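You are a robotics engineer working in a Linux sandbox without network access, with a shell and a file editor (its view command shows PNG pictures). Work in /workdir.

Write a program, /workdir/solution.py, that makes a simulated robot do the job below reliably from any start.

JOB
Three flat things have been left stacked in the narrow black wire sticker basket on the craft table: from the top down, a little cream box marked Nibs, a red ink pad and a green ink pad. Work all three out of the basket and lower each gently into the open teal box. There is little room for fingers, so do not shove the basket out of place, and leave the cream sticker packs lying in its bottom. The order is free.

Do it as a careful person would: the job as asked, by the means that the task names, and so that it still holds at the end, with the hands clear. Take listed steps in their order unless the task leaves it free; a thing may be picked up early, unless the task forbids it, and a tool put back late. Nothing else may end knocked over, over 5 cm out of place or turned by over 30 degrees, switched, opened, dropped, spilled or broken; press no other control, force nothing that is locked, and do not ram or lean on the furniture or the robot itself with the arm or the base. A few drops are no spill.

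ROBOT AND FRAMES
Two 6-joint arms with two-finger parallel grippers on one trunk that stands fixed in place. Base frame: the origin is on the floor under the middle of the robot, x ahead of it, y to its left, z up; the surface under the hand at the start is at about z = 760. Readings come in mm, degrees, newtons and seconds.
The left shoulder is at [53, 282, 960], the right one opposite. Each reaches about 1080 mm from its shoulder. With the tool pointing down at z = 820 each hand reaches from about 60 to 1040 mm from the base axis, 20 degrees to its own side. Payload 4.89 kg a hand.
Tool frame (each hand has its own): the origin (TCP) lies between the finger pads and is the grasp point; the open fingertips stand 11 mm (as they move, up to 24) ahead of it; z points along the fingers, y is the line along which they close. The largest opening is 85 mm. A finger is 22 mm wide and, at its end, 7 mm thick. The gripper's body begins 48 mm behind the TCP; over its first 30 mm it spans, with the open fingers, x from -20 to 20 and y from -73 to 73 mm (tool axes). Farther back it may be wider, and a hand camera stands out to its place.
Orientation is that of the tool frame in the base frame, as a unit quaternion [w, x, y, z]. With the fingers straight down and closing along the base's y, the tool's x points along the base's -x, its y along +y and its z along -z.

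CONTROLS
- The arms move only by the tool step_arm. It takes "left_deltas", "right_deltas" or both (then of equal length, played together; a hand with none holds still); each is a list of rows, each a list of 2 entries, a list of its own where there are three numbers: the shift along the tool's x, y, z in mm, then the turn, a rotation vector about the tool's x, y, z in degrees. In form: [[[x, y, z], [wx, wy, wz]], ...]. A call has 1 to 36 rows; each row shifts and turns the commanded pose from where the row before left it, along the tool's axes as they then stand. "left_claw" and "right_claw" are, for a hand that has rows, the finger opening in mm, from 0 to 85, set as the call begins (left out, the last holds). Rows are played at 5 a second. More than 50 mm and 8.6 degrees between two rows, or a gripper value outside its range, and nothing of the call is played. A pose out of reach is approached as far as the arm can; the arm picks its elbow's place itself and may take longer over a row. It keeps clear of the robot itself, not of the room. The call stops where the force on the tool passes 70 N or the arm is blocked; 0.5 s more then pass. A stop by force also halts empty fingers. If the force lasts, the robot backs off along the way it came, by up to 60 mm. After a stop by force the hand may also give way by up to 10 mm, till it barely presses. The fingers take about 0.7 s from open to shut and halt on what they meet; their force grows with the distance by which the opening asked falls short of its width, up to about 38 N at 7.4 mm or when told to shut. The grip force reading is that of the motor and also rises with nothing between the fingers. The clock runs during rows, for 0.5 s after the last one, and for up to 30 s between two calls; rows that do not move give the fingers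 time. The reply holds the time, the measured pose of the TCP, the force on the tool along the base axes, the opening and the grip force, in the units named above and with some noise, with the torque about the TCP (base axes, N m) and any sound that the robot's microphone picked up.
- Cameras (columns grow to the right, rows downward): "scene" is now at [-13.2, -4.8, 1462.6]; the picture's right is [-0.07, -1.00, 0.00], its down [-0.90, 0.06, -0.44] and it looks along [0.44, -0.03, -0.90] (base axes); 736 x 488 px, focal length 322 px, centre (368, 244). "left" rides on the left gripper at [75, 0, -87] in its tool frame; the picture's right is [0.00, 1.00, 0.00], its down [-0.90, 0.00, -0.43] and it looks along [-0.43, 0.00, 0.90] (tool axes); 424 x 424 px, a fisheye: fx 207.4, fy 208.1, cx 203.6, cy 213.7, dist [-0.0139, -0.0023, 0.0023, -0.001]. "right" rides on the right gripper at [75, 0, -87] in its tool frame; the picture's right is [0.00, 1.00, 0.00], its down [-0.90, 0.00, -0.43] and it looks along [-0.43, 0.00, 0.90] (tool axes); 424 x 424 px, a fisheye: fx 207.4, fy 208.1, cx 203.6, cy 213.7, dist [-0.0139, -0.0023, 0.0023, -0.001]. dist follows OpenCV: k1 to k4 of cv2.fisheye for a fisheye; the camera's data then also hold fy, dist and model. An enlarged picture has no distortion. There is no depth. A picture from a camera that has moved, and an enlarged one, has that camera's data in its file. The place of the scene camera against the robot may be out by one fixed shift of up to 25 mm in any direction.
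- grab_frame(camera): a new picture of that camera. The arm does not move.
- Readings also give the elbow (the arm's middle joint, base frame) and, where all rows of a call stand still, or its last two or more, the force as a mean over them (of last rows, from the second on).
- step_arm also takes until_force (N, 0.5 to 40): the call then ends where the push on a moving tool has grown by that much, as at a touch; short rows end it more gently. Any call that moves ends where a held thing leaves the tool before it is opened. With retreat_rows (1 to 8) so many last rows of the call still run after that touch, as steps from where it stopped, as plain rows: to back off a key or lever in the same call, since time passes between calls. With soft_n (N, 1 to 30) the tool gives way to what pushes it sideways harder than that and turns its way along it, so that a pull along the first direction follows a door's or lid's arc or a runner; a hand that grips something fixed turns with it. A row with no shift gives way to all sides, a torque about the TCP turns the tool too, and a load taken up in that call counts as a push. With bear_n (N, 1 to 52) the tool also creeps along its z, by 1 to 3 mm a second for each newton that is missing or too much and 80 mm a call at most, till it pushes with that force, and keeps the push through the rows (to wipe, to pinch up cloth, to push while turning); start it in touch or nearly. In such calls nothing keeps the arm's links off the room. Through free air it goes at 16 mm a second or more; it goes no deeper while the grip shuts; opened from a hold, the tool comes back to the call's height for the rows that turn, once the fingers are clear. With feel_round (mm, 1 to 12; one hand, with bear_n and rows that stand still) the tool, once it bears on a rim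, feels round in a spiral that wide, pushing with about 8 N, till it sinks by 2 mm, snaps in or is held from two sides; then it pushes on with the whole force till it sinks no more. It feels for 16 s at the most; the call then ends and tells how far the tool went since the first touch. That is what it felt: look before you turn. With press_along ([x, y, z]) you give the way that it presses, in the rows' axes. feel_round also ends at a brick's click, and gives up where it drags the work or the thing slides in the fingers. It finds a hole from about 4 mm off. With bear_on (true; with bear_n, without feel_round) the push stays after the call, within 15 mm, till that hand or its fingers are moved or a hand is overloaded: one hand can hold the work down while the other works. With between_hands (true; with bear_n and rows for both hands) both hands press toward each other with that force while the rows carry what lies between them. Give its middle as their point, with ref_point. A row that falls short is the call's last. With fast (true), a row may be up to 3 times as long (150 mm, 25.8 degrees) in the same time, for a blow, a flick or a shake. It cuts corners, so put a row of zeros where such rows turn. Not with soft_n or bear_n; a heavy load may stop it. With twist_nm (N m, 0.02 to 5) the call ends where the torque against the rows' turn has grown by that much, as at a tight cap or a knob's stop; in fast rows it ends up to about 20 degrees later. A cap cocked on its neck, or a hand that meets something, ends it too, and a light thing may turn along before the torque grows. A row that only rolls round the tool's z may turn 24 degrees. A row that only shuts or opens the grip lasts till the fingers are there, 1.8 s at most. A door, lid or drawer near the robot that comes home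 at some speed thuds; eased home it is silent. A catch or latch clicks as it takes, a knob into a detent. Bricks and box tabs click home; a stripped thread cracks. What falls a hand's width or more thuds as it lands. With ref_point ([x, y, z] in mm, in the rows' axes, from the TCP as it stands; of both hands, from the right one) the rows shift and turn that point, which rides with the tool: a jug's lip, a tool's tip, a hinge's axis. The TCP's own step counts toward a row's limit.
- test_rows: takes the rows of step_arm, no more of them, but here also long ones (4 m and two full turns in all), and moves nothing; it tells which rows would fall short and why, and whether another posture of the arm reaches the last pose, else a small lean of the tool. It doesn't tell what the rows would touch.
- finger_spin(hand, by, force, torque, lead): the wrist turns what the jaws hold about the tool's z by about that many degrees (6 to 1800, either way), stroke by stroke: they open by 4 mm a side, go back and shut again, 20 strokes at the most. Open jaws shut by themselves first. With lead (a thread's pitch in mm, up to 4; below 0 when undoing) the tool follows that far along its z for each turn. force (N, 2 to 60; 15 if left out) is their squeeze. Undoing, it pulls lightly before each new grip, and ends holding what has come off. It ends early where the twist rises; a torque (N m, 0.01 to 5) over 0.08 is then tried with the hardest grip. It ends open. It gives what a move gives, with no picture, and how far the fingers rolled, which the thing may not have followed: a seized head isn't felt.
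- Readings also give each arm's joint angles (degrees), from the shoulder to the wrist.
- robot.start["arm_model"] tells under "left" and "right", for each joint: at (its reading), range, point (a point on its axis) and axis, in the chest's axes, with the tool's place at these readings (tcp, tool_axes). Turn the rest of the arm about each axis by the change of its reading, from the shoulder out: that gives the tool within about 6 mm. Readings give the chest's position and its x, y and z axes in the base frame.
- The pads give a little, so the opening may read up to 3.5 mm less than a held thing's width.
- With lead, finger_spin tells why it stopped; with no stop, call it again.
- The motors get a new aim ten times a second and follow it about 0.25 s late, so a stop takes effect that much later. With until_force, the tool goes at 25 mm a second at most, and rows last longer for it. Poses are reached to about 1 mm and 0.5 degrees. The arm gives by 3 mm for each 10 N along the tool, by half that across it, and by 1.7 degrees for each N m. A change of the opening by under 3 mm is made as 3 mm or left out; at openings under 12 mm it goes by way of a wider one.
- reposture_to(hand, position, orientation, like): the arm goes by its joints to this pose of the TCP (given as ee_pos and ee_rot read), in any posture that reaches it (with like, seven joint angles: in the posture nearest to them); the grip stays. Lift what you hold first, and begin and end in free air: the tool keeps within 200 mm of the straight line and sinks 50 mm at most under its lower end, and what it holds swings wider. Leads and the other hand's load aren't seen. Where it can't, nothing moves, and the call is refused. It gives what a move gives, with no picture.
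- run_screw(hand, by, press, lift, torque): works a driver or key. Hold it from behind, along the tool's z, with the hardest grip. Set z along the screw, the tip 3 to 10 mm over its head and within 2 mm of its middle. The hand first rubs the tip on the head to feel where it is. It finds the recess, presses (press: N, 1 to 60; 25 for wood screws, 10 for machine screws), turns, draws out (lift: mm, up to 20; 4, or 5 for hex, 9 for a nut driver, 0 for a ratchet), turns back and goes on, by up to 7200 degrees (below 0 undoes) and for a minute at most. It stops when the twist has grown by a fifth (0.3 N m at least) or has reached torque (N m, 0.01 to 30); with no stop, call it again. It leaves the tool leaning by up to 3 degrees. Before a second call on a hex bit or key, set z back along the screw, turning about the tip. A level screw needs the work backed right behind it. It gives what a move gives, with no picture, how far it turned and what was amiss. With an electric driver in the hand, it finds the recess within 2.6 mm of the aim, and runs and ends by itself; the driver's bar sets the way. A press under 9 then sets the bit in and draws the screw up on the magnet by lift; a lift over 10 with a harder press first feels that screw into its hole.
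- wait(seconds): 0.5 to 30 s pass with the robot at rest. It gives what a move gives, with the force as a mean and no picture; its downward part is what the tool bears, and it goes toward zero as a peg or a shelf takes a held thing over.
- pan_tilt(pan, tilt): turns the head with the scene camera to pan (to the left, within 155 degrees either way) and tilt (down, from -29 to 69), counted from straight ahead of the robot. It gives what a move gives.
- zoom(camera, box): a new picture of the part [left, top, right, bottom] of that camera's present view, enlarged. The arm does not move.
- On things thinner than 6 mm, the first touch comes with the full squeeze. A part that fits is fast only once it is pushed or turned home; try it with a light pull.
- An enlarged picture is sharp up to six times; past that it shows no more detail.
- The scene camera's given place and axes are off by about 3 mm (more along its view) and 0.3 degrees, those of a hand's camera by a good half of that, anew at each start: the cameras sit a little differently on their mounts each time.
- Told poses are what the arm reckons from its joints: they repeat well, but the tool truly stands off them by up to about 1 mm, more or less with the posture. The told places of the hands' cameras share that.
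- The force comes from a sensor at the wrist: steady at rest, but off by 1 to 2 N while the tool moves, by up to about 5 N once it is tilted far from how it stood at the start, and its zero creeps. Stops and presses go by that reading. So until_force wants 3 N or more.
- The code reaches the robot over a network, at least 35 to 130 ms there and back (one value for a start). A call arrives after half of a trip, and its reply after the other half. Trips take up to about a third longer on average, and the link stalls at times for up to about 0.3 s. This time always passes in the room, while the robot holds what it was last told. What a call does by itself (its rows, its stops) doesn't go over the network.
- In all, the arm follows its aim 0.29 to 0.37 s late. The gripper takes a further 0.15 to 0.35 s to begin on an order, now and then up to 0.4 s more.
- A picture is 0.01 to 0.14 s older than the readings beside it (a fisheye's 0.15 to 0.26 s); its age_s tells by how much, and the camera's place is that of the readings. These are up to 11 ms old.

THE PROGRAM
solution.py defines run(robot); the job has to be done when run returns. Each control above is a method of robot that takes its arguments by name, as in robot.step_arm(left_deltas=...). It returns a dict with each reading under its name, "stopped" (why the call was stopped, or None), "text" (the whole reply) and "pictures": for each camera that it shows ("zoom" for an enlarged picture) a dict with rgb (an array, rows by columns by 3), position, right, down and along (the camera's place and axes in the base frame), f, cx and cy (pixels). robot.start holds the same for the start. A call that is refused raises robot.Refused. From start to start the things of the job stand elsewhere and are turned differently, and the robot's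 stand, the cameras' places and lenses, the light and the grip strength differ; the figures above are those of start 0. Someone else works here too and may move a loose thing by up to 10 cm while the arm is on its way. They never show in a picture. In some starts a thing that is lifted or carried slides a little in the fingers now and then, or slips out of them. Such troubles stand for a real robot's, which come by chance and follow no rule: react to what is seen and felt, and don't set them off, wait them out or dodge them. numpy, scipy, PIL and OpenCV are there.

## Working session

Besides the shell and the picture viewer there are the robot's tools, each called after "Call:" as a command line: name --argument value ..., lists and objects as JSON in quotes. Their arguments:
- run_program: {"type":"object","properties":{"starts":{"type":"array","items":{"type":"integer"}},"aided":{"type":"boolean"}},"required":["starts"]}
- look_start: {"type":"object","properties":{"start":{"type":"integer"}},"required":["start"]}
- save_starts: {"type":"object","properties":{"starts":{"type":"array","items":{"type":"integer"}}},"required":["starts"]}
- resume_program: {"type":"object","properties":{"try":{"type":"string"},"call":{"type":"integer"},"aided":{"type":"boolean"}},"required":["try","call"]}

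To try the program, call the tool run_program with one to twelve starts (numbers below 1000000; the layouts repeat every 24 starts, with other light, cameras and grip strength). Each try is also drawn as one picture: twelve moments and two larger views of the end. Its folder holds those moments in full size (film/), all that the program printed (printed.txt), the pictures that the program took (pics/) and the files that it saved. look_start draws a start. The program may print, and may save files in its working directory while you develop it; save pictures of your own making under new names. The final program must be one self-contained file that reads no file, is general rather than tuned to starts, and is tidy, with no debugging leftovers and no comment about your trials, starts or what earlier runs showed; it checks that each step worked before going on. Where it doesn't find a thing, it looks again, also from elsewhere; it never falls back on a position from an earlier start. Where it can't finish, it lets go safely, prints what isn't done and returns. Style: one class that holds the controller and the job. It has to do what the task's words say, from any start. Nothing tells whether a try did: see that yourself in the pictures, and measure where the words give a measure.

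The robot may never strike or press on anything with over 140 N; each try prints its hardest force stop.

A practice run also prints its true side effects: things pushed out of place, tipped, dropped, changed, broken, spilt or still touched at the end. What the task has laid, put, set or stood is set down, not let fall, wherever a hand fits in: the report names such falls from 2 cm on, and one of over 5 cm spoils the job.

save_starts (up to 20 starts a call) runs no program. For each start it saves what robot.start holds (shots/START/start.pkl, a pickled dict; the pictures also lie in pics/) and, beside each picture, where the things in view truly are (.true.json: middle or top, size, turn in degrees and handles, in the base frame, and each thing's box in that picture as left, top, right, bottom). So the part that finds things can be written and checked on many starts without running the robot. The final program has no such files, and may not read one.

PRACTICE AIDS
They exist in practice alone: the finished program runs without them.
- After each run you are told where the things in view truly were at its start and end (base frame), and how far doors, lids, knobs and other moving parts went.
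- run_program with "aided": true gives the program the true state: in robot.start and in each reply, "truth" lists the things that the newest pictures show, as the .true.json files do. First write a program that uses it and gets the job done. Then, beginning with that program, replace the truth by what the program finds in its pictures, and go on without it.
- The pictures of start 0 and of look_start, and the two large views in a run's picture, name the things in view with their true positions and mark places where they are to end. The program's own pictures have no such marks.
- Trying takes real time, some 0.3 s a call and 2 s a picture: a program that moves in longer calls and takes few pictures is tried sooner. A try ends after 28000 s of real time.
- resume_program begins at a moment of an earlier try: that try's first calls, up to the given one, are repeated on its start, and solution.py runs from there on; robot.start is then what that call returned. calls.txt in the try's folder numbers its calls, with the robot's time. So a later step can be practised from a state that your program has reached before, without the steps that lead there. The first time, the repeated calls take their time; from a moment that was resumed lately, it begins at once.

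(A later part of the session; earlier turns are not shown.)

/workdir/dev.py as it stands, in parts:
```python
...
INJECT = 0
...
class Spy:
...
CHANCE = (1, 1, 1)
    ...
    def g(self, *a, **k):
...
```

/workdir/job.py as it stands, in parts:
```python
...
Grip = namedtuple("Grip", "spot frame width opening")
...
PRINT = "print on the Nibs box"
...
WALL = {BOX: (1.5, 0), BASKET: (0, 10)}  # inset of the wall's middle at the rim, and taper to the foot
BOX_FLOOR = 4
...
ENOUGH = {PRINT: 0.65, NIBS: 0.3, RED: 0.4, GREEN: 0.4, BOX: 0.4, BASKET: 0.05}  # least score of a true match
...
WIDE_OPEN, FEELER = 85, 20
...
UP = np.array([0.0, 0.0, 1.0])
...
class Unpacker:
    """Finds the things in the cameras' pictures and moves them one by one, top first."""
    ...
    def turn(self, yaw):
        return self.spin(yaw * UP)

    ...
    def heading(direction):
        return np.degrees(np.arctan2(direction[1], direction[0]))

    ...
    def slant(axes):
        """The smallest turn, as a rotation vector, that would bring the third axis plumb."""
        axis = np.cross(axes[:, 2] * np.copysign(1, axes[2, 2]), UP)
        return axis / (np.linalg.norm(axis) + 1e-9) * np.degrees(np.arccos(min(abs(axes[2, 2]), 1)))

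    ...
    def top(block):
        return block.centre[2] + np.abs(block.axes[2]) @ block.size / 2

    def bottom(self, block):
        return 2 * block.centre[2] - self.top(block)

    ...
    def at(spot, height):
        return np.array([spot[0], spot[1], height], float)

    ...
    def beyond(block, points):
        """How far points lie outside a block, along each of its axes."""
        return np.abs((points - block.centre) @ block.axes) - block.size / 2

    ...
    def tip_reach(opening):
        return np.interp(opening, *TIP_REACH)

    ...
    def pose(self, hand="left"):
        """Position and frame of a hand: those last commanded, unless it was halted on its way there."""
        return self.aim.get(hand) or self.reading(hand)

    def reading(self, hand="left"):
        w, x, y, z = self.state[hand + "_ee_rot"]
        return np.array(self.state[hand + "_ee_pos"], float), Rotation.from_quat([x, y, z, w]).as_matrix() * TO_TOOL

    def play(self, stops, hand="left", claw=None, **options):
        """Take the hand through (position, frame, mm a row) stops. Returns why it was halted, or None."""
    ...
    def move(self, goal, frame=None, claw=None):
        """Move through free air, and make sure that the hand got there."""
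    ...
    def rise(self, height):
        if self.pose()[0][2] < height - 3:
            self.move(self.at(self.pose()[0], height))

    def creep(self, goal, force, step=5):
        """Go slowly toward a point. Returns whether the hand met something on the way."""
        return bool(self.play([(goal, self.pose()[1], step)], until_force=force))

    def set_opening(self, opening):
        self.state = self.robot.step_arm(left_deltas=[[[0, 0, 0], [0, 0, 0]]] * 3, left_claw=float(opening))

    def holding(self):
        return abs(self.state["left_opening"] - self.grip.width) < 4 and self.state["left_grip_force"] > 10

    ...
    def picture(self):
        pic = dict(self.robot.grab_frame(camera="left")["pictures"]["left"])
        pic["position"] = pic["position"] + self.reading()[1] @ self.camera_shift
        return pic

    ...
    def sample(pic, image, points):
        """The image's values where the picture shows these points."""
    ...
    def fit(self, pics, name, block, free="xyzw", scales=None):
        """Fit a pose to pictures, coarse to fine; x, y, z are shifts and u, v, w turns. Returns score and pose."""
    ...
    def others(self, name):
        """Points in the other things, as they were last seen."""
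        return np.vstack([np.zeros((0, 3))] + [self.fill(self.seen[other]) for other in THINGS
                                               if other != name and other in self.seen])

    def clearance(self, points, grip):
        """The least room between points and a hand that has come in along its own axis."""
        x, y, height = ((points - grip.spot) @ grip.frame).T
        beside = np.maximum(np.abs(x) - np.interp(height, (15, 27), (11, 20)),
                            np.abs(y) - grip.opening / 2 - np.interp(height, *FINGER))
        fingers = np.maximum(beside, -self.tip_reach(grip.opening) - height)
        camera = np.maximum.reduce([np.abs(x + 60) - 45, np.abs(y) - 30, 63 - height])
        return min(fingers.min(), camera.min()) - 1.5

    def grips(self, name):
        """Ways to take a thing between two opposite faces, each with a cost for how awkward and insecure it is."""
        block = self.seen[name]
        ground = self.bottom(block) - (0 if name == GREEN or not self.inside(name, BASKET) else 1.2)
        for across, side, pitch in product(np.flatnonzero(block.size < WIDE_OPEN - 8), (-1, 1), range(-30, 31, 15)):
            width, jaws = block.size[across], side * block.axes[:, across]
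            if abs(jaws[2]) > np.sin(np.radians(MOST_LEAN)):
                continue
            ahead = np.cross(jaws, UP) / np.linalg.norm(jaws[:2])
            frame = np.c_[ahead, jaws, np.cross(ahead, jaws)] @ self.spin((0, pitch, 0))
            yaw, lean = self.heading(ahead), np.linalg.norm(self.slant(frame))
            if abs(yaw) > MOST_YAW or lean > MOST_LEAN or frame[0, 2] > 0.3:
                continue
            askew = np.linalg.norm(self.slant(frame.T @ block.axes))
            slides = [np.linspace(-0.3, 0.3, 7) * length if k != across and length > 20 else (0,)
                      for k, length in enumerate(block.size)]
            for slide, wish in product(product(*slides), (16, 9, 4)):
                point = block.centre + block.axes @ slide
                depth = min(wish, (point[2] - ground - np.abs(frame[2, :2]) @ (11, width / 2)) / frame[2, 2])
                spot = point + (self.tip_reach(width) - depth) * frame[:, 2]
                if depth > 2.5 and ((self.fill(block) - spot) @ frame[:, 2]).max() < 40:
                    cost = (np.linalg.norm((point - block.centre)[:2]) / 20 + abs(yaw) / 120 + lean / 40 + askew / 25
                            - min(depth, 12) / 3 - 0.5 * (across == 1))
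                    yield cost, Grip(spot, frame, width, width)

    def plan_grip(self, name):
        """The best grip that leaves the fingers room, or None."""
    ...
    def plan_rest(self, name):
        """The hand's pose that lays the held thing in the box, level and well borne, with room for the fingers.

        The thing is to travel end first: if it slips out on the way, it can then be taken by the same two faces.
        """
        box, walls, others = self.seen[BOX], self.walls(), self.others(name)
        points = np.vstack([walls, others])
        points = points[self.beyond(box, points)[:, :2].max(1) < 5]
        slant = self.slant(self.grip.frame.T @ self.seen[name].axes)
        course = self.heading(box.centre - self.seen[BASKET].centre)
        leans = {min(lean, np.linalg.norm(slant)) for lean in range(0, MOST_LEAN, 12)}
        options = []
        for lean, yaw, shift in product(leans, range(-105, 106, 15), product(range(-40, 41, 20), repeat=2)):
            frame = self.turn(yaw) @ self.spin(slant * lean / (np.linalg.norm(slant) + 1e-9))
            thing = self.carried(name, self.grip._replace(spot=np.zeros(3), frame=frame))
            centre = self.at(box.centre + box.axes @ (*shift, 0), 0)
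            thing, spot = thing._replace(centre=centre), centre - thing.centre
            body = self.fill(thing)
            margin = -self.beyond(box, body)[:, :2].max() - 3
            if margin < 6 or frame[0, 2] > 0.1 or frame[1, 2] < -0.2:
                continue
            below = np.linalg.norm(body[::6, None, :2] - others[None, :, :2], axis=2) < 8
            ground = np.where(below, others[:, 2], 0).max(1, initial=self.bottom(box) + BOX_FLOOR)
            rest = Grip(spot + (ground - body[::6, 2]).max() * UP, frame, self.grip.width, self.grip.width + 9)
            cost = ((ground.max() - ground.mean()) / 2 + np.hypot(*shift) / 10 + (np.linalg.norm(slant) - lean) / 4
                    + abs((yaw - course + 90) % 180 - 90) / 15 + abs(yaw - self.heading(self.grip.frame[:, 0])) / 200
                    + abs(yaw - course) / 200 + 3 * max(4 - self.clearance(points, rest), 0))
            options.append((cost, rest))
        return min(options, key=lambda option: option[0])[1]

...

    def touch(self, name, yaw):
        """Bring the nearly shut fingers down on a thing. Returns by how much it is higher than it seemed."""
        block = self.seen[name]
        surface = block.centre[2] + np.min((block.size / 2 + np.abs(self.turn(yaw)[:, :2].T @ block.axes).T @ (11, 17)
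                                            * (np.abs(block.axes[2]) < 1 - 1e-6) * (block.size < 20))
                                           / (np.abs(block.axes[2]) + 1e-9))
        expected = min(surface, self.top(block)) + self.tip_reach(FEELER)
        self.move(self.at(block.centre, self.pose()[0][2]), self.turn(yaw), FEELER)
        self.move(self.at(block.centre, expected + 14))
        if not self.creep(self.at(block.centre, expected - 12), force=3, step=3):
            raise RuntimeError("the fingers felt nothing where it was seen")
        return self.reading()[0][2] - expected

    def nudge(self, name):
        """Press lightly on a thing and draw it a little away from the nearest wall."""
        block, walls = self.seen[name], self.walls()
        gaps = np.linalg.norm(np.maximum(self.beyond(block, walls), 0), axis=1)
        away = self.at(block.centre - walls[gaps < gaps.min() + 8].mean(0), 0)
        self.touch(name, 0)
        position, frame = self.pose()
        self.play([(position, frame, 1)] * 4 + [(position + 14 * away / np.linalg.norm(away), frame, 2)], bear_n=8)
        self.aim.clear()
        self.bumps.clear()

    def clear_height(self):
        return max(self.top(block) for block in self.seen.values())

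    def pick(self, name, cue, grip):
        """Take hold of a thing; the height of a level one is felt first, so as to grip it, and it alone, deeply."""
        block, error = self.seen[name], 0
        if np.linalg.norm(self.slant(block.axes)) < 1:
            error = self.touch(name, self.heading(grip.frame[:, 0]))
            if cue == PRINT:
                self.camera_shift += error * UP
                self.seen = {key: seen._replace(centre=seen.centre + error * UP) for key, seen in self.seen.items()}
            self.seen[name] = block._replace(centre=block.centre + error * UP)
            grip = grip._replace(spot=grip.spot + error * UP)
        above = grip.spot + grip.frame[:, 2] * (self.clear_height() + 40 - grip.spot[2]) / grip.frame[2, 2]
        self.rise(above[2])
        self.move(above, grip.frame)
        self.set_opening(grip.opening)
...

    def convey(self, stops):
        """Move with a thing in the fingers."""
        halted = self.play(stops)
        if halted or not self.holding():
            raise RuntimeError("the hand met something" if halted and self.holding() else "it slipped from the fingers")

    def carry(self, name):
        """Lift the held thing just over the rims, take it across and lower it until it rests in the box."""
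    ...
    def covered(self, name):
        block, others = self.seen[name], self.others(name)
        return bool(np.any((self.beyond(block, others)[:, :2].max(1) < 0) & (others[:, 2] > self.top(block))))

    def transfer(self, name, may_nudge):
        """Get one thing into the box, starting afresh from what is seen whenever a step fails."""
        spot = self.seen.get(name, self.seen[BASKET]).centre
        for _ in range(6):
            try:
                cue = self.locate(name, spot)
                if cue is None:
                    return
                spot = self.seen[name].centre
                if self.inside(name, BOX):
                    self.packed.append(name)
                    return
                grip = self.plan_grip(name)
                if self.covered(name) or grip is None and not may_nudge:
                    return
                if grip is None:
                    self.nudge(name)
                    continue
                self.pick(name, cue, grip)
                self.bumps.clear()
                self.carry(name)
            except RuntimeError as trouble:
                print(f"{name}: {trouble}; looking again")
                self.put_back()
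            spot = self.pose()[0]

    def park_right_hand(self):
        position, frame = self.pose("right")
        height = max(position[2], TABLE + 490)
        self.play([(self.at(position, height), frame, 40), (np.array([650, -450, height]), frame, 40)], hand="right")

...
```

```bash
cd /workdir && cat > F.sh <<'EOF'
#!/bin/bash
grep -v "^ *[0-9.]* step_arm.*g[0-9.]*  *$" runs/$1/lines.txt | grep -v "^   pic " | sed -e "s/step_arm //; s/left_//g; s/'//g; s/stopped in row/row/; s/(left hand)://; s/  */ /g; s/ ink pad//; s/wire //; s/teal //; s/print on the Nibs box/PRINT/" | cut -c1-170
EOF
chmod +x F.sh; ./F.sh 015_start0 | grep -v find_holder
```

```text
 fit basket = (0.29 B[375.6 175.4 793.9] y-0.1 t0 up[0. 0. 1.]) [0.01s]
 fit basket = (0.25 B[374.1 173.3 793.2] y0.0 t0 up[0. 0. 1.]) [0.01s]
 find_thing Nibs box = (B[368.9 179.8 827.9] y-0.5 t0 up[-0. 0. 1.] PRINT) s0.91 T[370, 180, 830] y90 t0 [0.60s]
 plan_grip Nibs box = G[368.9 179.8 835. ] y-1 z[-0. -0. 1.] w70.0 o80.0 [0.01s]
 30.6 {deltas: 9, until_force: 3} -> [368.9, 179.3, 862.2] F[-0.7, 0.1, 1.6] o19.6 g0.2 row 6 the force 
 touch Nibs box = 1.91 [0.01s]
 fit PRINT = (0.93 B[369.3 179.9 829.8] y-0.4 t0 up[-0. 0. 1.]) [0.02s]
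 39.0 {deltas: 3, claw: 0.0} -> [369.1, 180.1, 836.4] F[-0.5, 0.1, 0.2] o70.4 g38.1 rel[ 0.9 -0.1 -6.4] tilt0
 pick Nibs box = None [0.06s]
 plan_rest Nibs box = G[ 444.8 -197.5 781.2] y-90 z[0. 0. 1.] w70.0 o79.0 [0.04s]
 43.8 {deltas: 16} -> [443.5, -196.3, 874.3] F[-0.2, -0.6, -0.1] o70.4 g37.5 rel[-0.5 -1.7 -6.3] tilt0
 45.2 {deltas: 3} -> [443.6, -196.4, 801.5] F[0.1, 0.0, 0.1] o70.4 g37.7 rel[-0.6 -0.6 -6.5] tilt0
 47.1 {deltas: 14, until_force: 3.5} -> [444.2, -196.1, 781.1] F[-0.3, 0.0, 1.7] o70.4 g37.7 row 7 the force rel[-0.2 -0.9 -7.1] tilt0
 find_thing Nibs box = (B[ 442.8 -197.8 771.5] y-90.5 t0 up[-0. -0. 1.] PRINT) s0.90 T[444, -197, 772] y0 t0 [0.45s]
 find_thing red = (B[368.6 180.2 811.6] y-0.1 t0 up[-0. 0. 1.] red ink pad) s0.85 T[370, 180, 814] y180 t0 [0.26s]
 plan_grip red = G[368.6 180.2 818.7] y-0 z[-0. -0. 1.] w72.0 o82.0 [0.00s]
 67.1 {deltas: 9, until_force: 3} -> [369.3, 180.0, 846.0] F[0.0, -0.5, 1.8] o19.6 g0.1 row 6 the force 
 touch red = 2.54 [0.01s]
 fit red = (0.74 B[368.6 179.7 814.1] y0.3 t0 up[-0. 0. 1.]) [0.03s]
 75.9 {deltas: 3, claw: 0.0} -> [368.9, 181.1, 820.7] F[0.2, -0.4, 0.8] o72.0 g37.7 rel[ 1.1 -0.1 -6.7] tilt0
 pick red = None [0.05s]
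 plan_rest red = G[ 446.9 -156.6 793.3] y90 z[0. 0. 1.] w72.0 o81.0 [0.03s]
 79.6 {deltas: 16} -> [425.1, -62.7, 873.1] F[-0.3, 0.1, 0.7] o0.0 g20.4 row 14 the held THUD
 81.2 wait {seconds: 1} -> [425.2, -62.7, 873.1] F[-0.5, 0.1, 0.4] o0.0 g28.2 
 find_thing red = (B[405.9 32.2 760.9] y89.0 t0 up[-0. 0. 1.] red ink pad) s0.86 T[407, 32, 767] y-91 t0 [0.30s]
 find_thing red = (B[405.8 30.7 760.8] y89.1 t0 up[0. 0. 1.] red ink pad) s0.88 T[407, 32, 767] y-91 t0 [0.33s]
 plan_grip red = G[406. 40.7 769.1] y89 z[0. 0. 1.] w72.0 o82.0 [0.01s]
 100.0 {deltas: 9, until_force: 3} -> [405.1, 30.4, 784.4] F[-0.1, -0.3, 1.2] o19.6 g0.0 row 9 the force 
 touch red = -8.25 [0.01s]
 fit red = (0.0 B[389.2 47.3 752.5] y92.4 t0 up[0. 0. 1.]) [0.02s]
 105.9 wait {seconds: 1} -> [405.7, 40.3, 881.2] F[-0.1, -0.4, 0.1] o82.5 g0.0 
 find_thing red = (B[482.2 -3.4 760.1] y88.8 t0 up[0. 0. 1.] red ink pad) s0.74 T[482, -2, 767] y-91 t0 [0.32s]
 find_thing red = (B[480.9 -3. 760.3] y88.7 t0 up[0. 0. 1.] red ink pad) s0.89 T[482, -2, 767] y-91 t0 [0.35s]
 plan_grip red = G[480.9 -3. 768.6] y-91 z[0. 0. 1.] w72.0 o82.0 [0.01s]
 124.1 {deltas: 9, until_force: 3} -> [481.1, -3.0, 799.6] F[-0.1, -0.6, 0.5] o20.4 g0.0 row 5 the force 
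 touch red = 7.45 [0.01s]
 fit red = (0.77 B[481.3 -0.9 767.7] y88.6 t0 up[0. 0. 1.]) [0.03s]
 135.0 {deltas: 3, claw: 0.0} -> [480.8, -3.2, 776.2] F[1.0, -0.2, 2.1] o72.0 g37.1 rel[ 0.2 1.2 -8.2] tilt0
 pick red = None [0.05s]
 plan_rest red = G[ 447.3 -159.7 795. ] y-90 z[0. 0. 1.] w72.0 o81.0 [0.04s]
 137.7 {deltas: 10} -> [446.8, -159.6, 872.7] F[-0.2, 0.1, -0.2] o72.0 g37.1 rel[ 0.2 1.6 -8.7] tilt0
 138.9 {deltas: 2} -> [447.3, -159.6, 814.8] F[-0.3, 0.2, -0.1] o72.0 g37.4 rel[-0.3 1.6 -8.8] tilt0
 140.8 {deltas: 14, until_force: 3.5} -> [447.6, -159.7, 796.4] F[0.2, 0.1, 0.4] o72.0 g37.6 row 6 the force rel[-0.6 1.7 -9.4] tilt0
 find_thing red = (B[ 445.8 -158.7 781.9] y89.8 t16 up[-0.28 0.02 0.96] red ink pad) s0.87 T[447, -157, 784] y-90 t15 [0.29s]
 find_thing green = (B[368.6 180.9 793.8] y-0.1 t0 up[-0. -0. 1.] green ink pad) s0.82 T[370, 180, 799] y180 t0 [0.27s]
 plan_grip green = G[368.6 180.9 805.6] y-0 z[0. 0. 1.] w72.0 o79.0 [0.01s]
 159.9 {deltas: 9, until_force: 3} -> [367.2, 179.8, 831.2] F[0.3, -0.4, 1.7] o20.4 g0.0 row 5 the force 
 touch green = 5.5 [0.01s]
 fit green = (0.7 B[369.5 180.4 799.3] y-0.0 t0 up[-0. -0. 1.]) [0.02s]
 169.3 {deltas: 3, claw: 0.0} -> [368.0, 180.9, 811.0] F[-0.5, -0.1, 0.8] o72.0 g37.1 rel[ 2. 0.1 -12. ] tilt0
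 pick green = None [0.05s]
 plan_rest green = G[ 447.9 -155.8 822.8] y-75 z[0. 0. 1.] w72.0 o81.0 [0.05s]
 174.1 {deltas: 16} -> [447.7, -154.9, 876.1] F[0.0, 0.3, -1.1] o72.0 g37.9 rel[ 0.3 -3.1 -12.1] tilt0
 175.2 {deltas: 2} -> [448.0, -155.1, 842.8] F[-0.4, 0.1, -0.6] o72.0 g37.9 rel[ 0. -2.9 -11.8] tilt0
 177.5 {deltas: 14, until_force: 3.5} -> [448.0, -155.2, 814.0] F[-0.1, -0.2, 1.1] o72.0 g37.4 row 8 the force rel[ 0. -2.8 -12. ] tilt0
 find_thing green = (B[ 446.7 -151.8 795.9] y106.0 t15 up[-0.25 0.1 0.96] green ink pad) s0.83 T[448, -151, 798] y106 t14 [0.28s]
```

View /workdir/runs/015_start0/film.png

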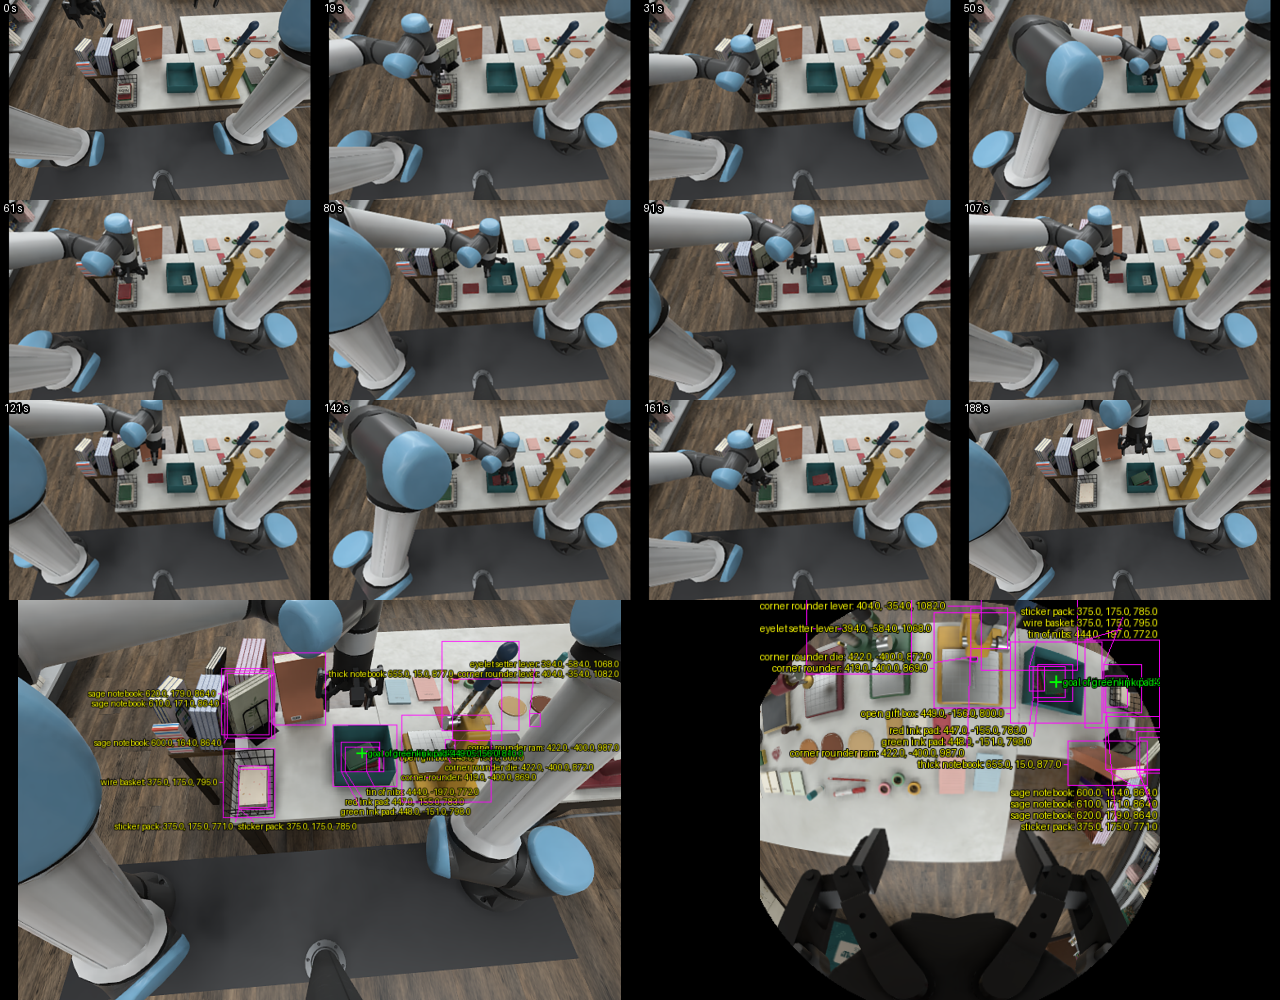

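```bash
cd /workdir && cat job.py > solution.py && cat >> solution.py <<'EOF'
def run(robot):
    j=Unpacker(robot); j.park_right_hand()
    for x in (215,190):
        j.move(np.array([x,0,900.]),j.turn(-90),85); j.move(np.array([x,0,900.]),j.turn(-178))
        j.move(np.array([x,0,790.]))
        print(x,j.creep(np.array([x,0,640.]),3),j.state['left_ee_pos'],j.state['left_wrist_force'],j.state['left_ft_torque'])
        j.rise(900)
EOF
python - <<'EOF'
import pickle,numpy as np,sys
sys.path.insert(0,'/workdir')
from job import Unpacker as U
s=pickle.load(open('/workdir/shots/3/start.pkl','rb')); p=s['pictures']['scene']
xs=np.arange(150,330,10.); pts=np.c_[xs,np.zeros(len(xs)),np.full(len(xs),760)]
print([(int(x),int(v[2])) for x,v in zip(xs,U.sample(p,p['rgb'],pts)[0])])
EOF
```

```text
[(150, 75), (160, 74), (170, 29), (180, 20), (190, 18), (200, 19), (210, 84), (220, 211), (230, 209), (240, 207), (250, 204), (260, 200), (270, 200), (280, 199), (290, 199), (300, 197), (310, 195), (320, 192)]
```

```bash
cd /workdir && sed -i 's/for x in (215,190):/for x in (175,160):/' solution.py
```

```text
(no output)
```

Call:
run_program --starts '[3]' --aided true

```text
start 3: the program crashed; ended at 10 s after 5 calls; force stops 0; side effects: none; picture: runs/016_start3/film.png
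truly, at the start (base frame, mm): tin of nibs middle [320.0, 130.0, 830.0], turned 90.0 degrees; open gift box middle [412.0, -163.0, 800.0], turned 90.0 degrees; red ink pad middle [320.0, 130.0, 814.0], turned -180.0 degrees; green ink pad middle [320.0, 130.0, 799.0], turned -180.0 degrees; sage notebook middle [570.0, 129.0, 864.0], turned 128.0 degrees; sage notebook middle [560.0, 121.0, 864.0], turned 128.0 degrees; sage notebook middle [550.0, 114.0, 864.0], turned 128.0 degrees; box of push pins middle [460.0, 160.0, 787.0], turned 95.0 degrees; memo pad middle [700.0, -390.0, 764.0], turned 86.0 degrees; wire easel middle [560.0, 122.0, 825.0], turned 128.0 degrees; thick notebook middle [605.0, -35.0, 877.0], turned 100.0 degrees; corner rounder lever middle [354.0, -404.0, 1082.0], turned to -0.0 degrees (shut 0.0, open 82.0); corner rounder ram middle [372.0, -450.0, 987.0], slid to -0.0 (shut 0.0, open 70.0); memo pad middle [710.0, -500.0, 764.0], turned 89.0 degrees; wire basket middle [325.0, 125.0, 795.0], turned 90.0 degrees; sticker pack middle [325.0, 125.0, 785.0], turned 90.0 degrees
truly, at the end (base frame, mm): tin of nibs middle [320.0, 130.0, 830.0], turned 90.0 degrees; open gift box middle [412.0, -163.0, 800.0], turned 90.0 degrees; red ink pad middle [320.0, 130.0, 814.0], turned -180.0 degrees; green ink pad middle [320.0, 130.0, 799.0], turned -180.0 degrees; wire basket middle [325.0, 125.0, 795.0], turned 90.0 degrees; sticker pack middle [325.0, 125.0, 785.0], turned 90.0 degrees; sticker pack middle [325.0, 125.0, 771.0], turned 88.0 degrees; box of push pins middle [460.0, 160.0, 787.0], turned 95.0 degrees; corner rounder lever middle [354.0, -404.0, 1082.0], turned to -0.0 degrees (shut 0.0, open 82.0); corner rounder ram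 middle [372.0, -450.0, 987.0], slid to -0.0 (shut 0.0, open 70.0); sage notebook middle [550.0, 114.0, 864.0], turned 128.0 degrees; eyelet setter lever middle [345.0, -634.0, 1068.0], turned to -0.0 degrees (shut 0.0, open 82.0); wire easel middle [560.0, 122.0, 825.0], turned 128.0 degrees; sage notebook middle [560.0, 121.0, 864.0], turned 128.0 degrees; sage notebook middle [570.0, 129.0, 864.0], turned 128.0 degrees; thick notebook middle [605.0, -35.0, 877.0], turned 100.0 degrees
truly, parts that move: corner rounder lever turns from 0 (shut) to 82 (open) degrees: -0 at the start, -0 to -0 on the way, -0 at the end; corner rounder ram slides from 0 (shut) to 70 (open) mm: -0 at the start, -0 to -0 on the way, -0 at the end; eyelet setter lever turns from 0 (shut) to 82 (open) degrees: -0 at the start, -0 to -0 on the way, -0 at the end
Traceback (most recent call last):
  File "solution.py", line 714, in run
    j.move(np.array([x,0,790.]))
    ~~~~~~^^^^^^^^^^^^^^^^^^^^^^
  File "solution.py", line 174, in move
    raise RuntimeError("the hand does not get to where it should go")
RuntimeError: the hand does not get to where it should go
```

```bash
cd /workdir && cat job.py > solution.py && cat >> solution.py <<'EOF'
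def run(robot):
    j=Unpacker(robot); j.park_right_hand()
    for x,y,yaw in ((412,-163,0),(400,-163,0),(412,-10,90)):
        j.move(np.array([x,y,900.]),j.turn(yaw),85)
        j.move(np.array([x,y,830.]))
        print(x,j.creep(np.array([x,y,760.]),3),j.state['left_ee_pos'],j.state['left_wrist_force'],j.state['left_ft_torque'])
        j.rise(900)
EOF
```

```text
(no output)
```

Call:
run_program --starts '[3]' --aided true

```text
start 3: the program ran to its end; ended at 28 s after 13 calls; force stops 0; side effects: none; picture: runs/017_start3/film.png
truly, at the start (base frame, mm): tin of nibs middle [320.0, 130.0, 830.0], turned 90.0 degrees; open gift box middle [412.0, -163.0, 800.0], turned 90.0 degrees; red ink pad middle [320.0, 130.0, 814.0], turned -180.0 degrees; green ink pad middle [320.0, 130.0, 799.0], turned -180.0 degrees; sage notebook middle [570.0, 129.0, 864.0], turned 128.0 degrees; sage notebook middle [560.0, 121.0, 864.0], turned 128.0 degrees; sage notebook middle [550.0, 114.0, 864.0], turned 128.0 degrees; box of push pins middle [460.0, 160.0, 787.0], turned 95.0 degrees; memo pad middle [700.0, -390.0, 764.0], turned 86.0 degrees; wire easel middle [560.0, 122.0, 825.0], turned 128.0 degrees; thick notebook middle [605.0, -35.0, 877.0], turned 100.0 degrees; corner rounder lever middle [354.0, -404.0, 1082.0], turned to -0.0 degrees (shut 0.0, open 82.0); corner rounder ram middle [372.0, -450.0, 987.0], slid to -0.0 (shut 0.0, open 70.0); memo pad middle [710.0, -500.0, 764.0], turned 89.0 degrees; wire basket middle [325.0, 125.0, 795.0], turned 90.0 degrees; sticker pack middle [325.0, 125.0, 785.0], turned 90.0 degrees
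truly, at the end (base frame, mm): tin of nibs middle [320.0, 130.0, 830.0], turned 90.0 degrees; open gift box middle [412.0, -163.0, 800.0], turned 90.0 degrees; red ink pad middle [320.0, 130.0, 814.0], turned -180.0 degrees; green ink pad middle [320.0, 130.0, 799.0], turned -180.0 degrees; sage notebook middle [550.0, 114.0, 864.0], turned 128.0 degrees; thick notebook middle [605.0, -35.0, 877.0], turned 100.0 degrees; wire basket middle [325.0, 125.0, 795.0], turned 90.0 degrees; sticker pack middle [325.0, 125.0, 785.0], turned 90.0 degrees; sage notebook middle [560.0, 121.0, 864.0], turned 128.0 degrees; sticker pack middle [325.0, 125.0, 771.0], turned 88.0 degrees; box of push pins middle [460.0, 160.0, 787.0], turned 95.0 degrees; sage notebook middle [570.0, 129.0, 864.0], turned 128.0 degrees; wire easel middle [560.0, 122.0, 825.0], turned 128.0 degrees; corner rounder lever middle [354.0, -404.0, 1082.0], turned to -0.0 degrees (shut 0.0, open 82.0); corner rounder ram middle [372.0, -450.0, 987.0], slid to -0.0 (shut 0.0, open 70.0); eyelet setter lever middle [345.0, -634.0, 1068.0], turned to -0.0 degrees (shut 0.0, open 82.0)
truly, parts that move: corner rounder lever turns from 0 (shut) to 82 (open) degrees: -0 at the start, -0 to -0 on the way, -0 at the end; corner rounder ram slides from 0 (shut) to 70 (open) mm: -0 at the start, -0 to -0 on the way, -0 at the end; corner rounder die slides from 0 (shut) to 34 (open) mm: -0 at the start, -0 to -0 on the way, -0 at the end; eyelet setter lever turns from 0 (shut) to 82 (open) degrees: -0 at the start, -0 to -0 on the way, -0 at the end
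412 True [412.1, -163.2, 774.9] [-1.0, 0.1, 1.3] [0.0, -0.09, 0.02]
400 True [400.0, -162.8, 774.8] [-0.2, -0.4, 1.5] [0.06, -0.04, 0.0]
412 True [412.1, -10.0, 771.0] [-1.4, 0.2, 1.7] [-0.02, -0.13, 0.02]
```

```bash
cd /workdir && python - <<'EOF'
s=open('job.py').read()
def rep(a,b,n=1):
    global s
    assert s.count(a)==n,(a,s.count(a)); s=s.replace(a,b)
def between(a,b,new):
    global s
    i=s.index(a); j=s.index(b,i); s=s[:i]+new+s[j:]
rep("63 - height","69 - height")
rep("- min(depth, 12) / 3 -","- min(depth, 10) -")
between("            below = np.linalg.norm(body[::6","            options.append((cost, rest))",'''            body = np.vstack([centre, body[::6]])
            below = np.linalg.norm(body[:, None, :2] - others[:, :2], axis=2) < 7
            ground = np.where(below, others[:, 2], 0).max(1, initial=self.bottom(box) + BOX_FLOOR)
            rest = Grip(spot + (ground - body[:, 2]).max() * UP, frame, self.grip.width, self.grip.width + 9)
            cost = ((ground.max() - ground[0]) / 2 + (ground.max() - ground.mean()) / 2 + np.hypot(*shift) / 10
                    + (np.linalg.norm(slant) - lean) / 4 + 3 * max(3 - self.clearance(points, rest), 0)
                    + abs((yaw - course + 90) % 180 - 90) / 15 + abs(yaw - self.heading(self.grip.frame[:, 0])) / 200)
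''')
between("    def touch(self","    def convey(self",'''    def touch(self, name, yaw):
        """Bring the nearly shut fingers down on a thing's middle. Returns the height at which they met it."""
        block, reach = self.seen[name], self.tip_reach(FEELER)
        self.move(self.at(block.centre, self.pose()[0][2]), self.turn(yaw), FEELER)
        self.move(self.at(block.centre, self.top(block) + reach + 16))
        if not self.creep(block.centre + (reach - 2) * UP, force=3, step=3):
            raise RuntimeError("the fingers felt nothing where it was seen")
        return self.reading()[0][2] - reach

    def feel_height(self, name):
        """Correct a level thing's height by touch, so that it, and it alone, can be gripped deeply."""
        block = self.seen[name]
        error = self.touch(name, 0) - self.top(block)
        self.seen[name] = block._replace(centre=block.centre + error * UP)
        return error

    def recalibrate(self, error):
        """Carry a felt error in height over to the hand camera and to the basket and the box that it measured."""
        self.camera_shift += error * UP
        for name in WALL:
            self.seen[name] = self.seen[name]._replace(centre=self.seen[name].centre + error * UP)

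    def nudge(self, name):
        """Press lightly on a thing and draw it a little away from the nearest wall."""
        block, walls = self.seen[name], self.walls()
        gaps = np.linalg.norm(np.maximum(self.beyond(block, walls), 0), axis=1)
        away = self.at(block.centre - walls[gaps < gaps.min() + 8].mean(0), 0)
        self.rise(self.pose()[0][2] + 30)
        self.touch(name, (self.heading(away) + 90) % 180 - 90)
        position, frame = self.pose()
        self.play([(position, frame, 1)] * 4 + [(position + 14 * away / np.linalg.norm(away), frame, 2)], bear_n=8)
        self.aim.clear()
        self.bumps.clear()

    def pick(self, name, cue, grip):
        """Take hold of a thing, after a last look at whether it is still there."""
        height = max(self.top(block) for block in self.seen.values()) + 40
        above = grip.spot + grip.frame[:, 2] * (height - grip.spot[2]) / grip.frame[2, 2]
        self.rise(height)
        self.move(above, grip.frame)
        self.set_opening(grip.opening)
        score, now = self.fit([self.picture()], cue, self.seen[name])
        if score < 0.6 * ENOUGH[cue] or np.linalg.norm((now.centre - self.seen[name].centre) / (8, 8, 20)) > 1:
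            raise RuntimeError("it is no longer where it was")
        if self.creep(grip.spot, force=5) and np.linalg.norm(self.reading()[0] - grip.spot) > 2.5:
            tips = np.array([[0, side * (grip.opening / 2 + 4), 2 - self.tip_reach(grip.opening)] for side in (-1, 1)])
            self.bumps.append(self.reading()[0] + tips @ grip.frame.T)
            raise RuntimeError("a finger met something on the way down")
        self.grip = grip._replace(spot=self.reading()[0])
        self.set_opening(0)
        if not self.holding():
            self.set_opening(grip.opening)
            raise RuntimeError("the fingers did not close on it")
        self.bumps.clear()

''')
between("                grip = self.plan_grip(name)\n","            except RuntimeError as trouble:\n                print(f\"{name}",'''                if self.covered(name):
                    return
                error = self.feel_height(name) if np.linalg.norm(self.slant(self.seen[name].axes)) < 1 else 0
                grip = self.plan_grip(name)
                if grip is None and not may_nudge:
                    return
                if grip is None:
                    self.nudge(name)
                    continue
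                self.pick(name, cue, grip)
                if cue == PRINT:
                    self.recalibrate(error)
                self.carry(name)
''')
open('job.py','w').write(s)
EOF
cat > B.sh <<'EOF'
#!/bin/bash
# build: B.sh INJECT [chance]
cat job.py dev.py | sed "s/^INJECT = 0/INJECT = $1/; s/^CHANCE = .*/CHANCE = (${2:-1,1,1})/" > solution.py; python -c "import solution"
EOF
chmod +x B.sh; ./B.sh 1
```

```text
(no output)
```

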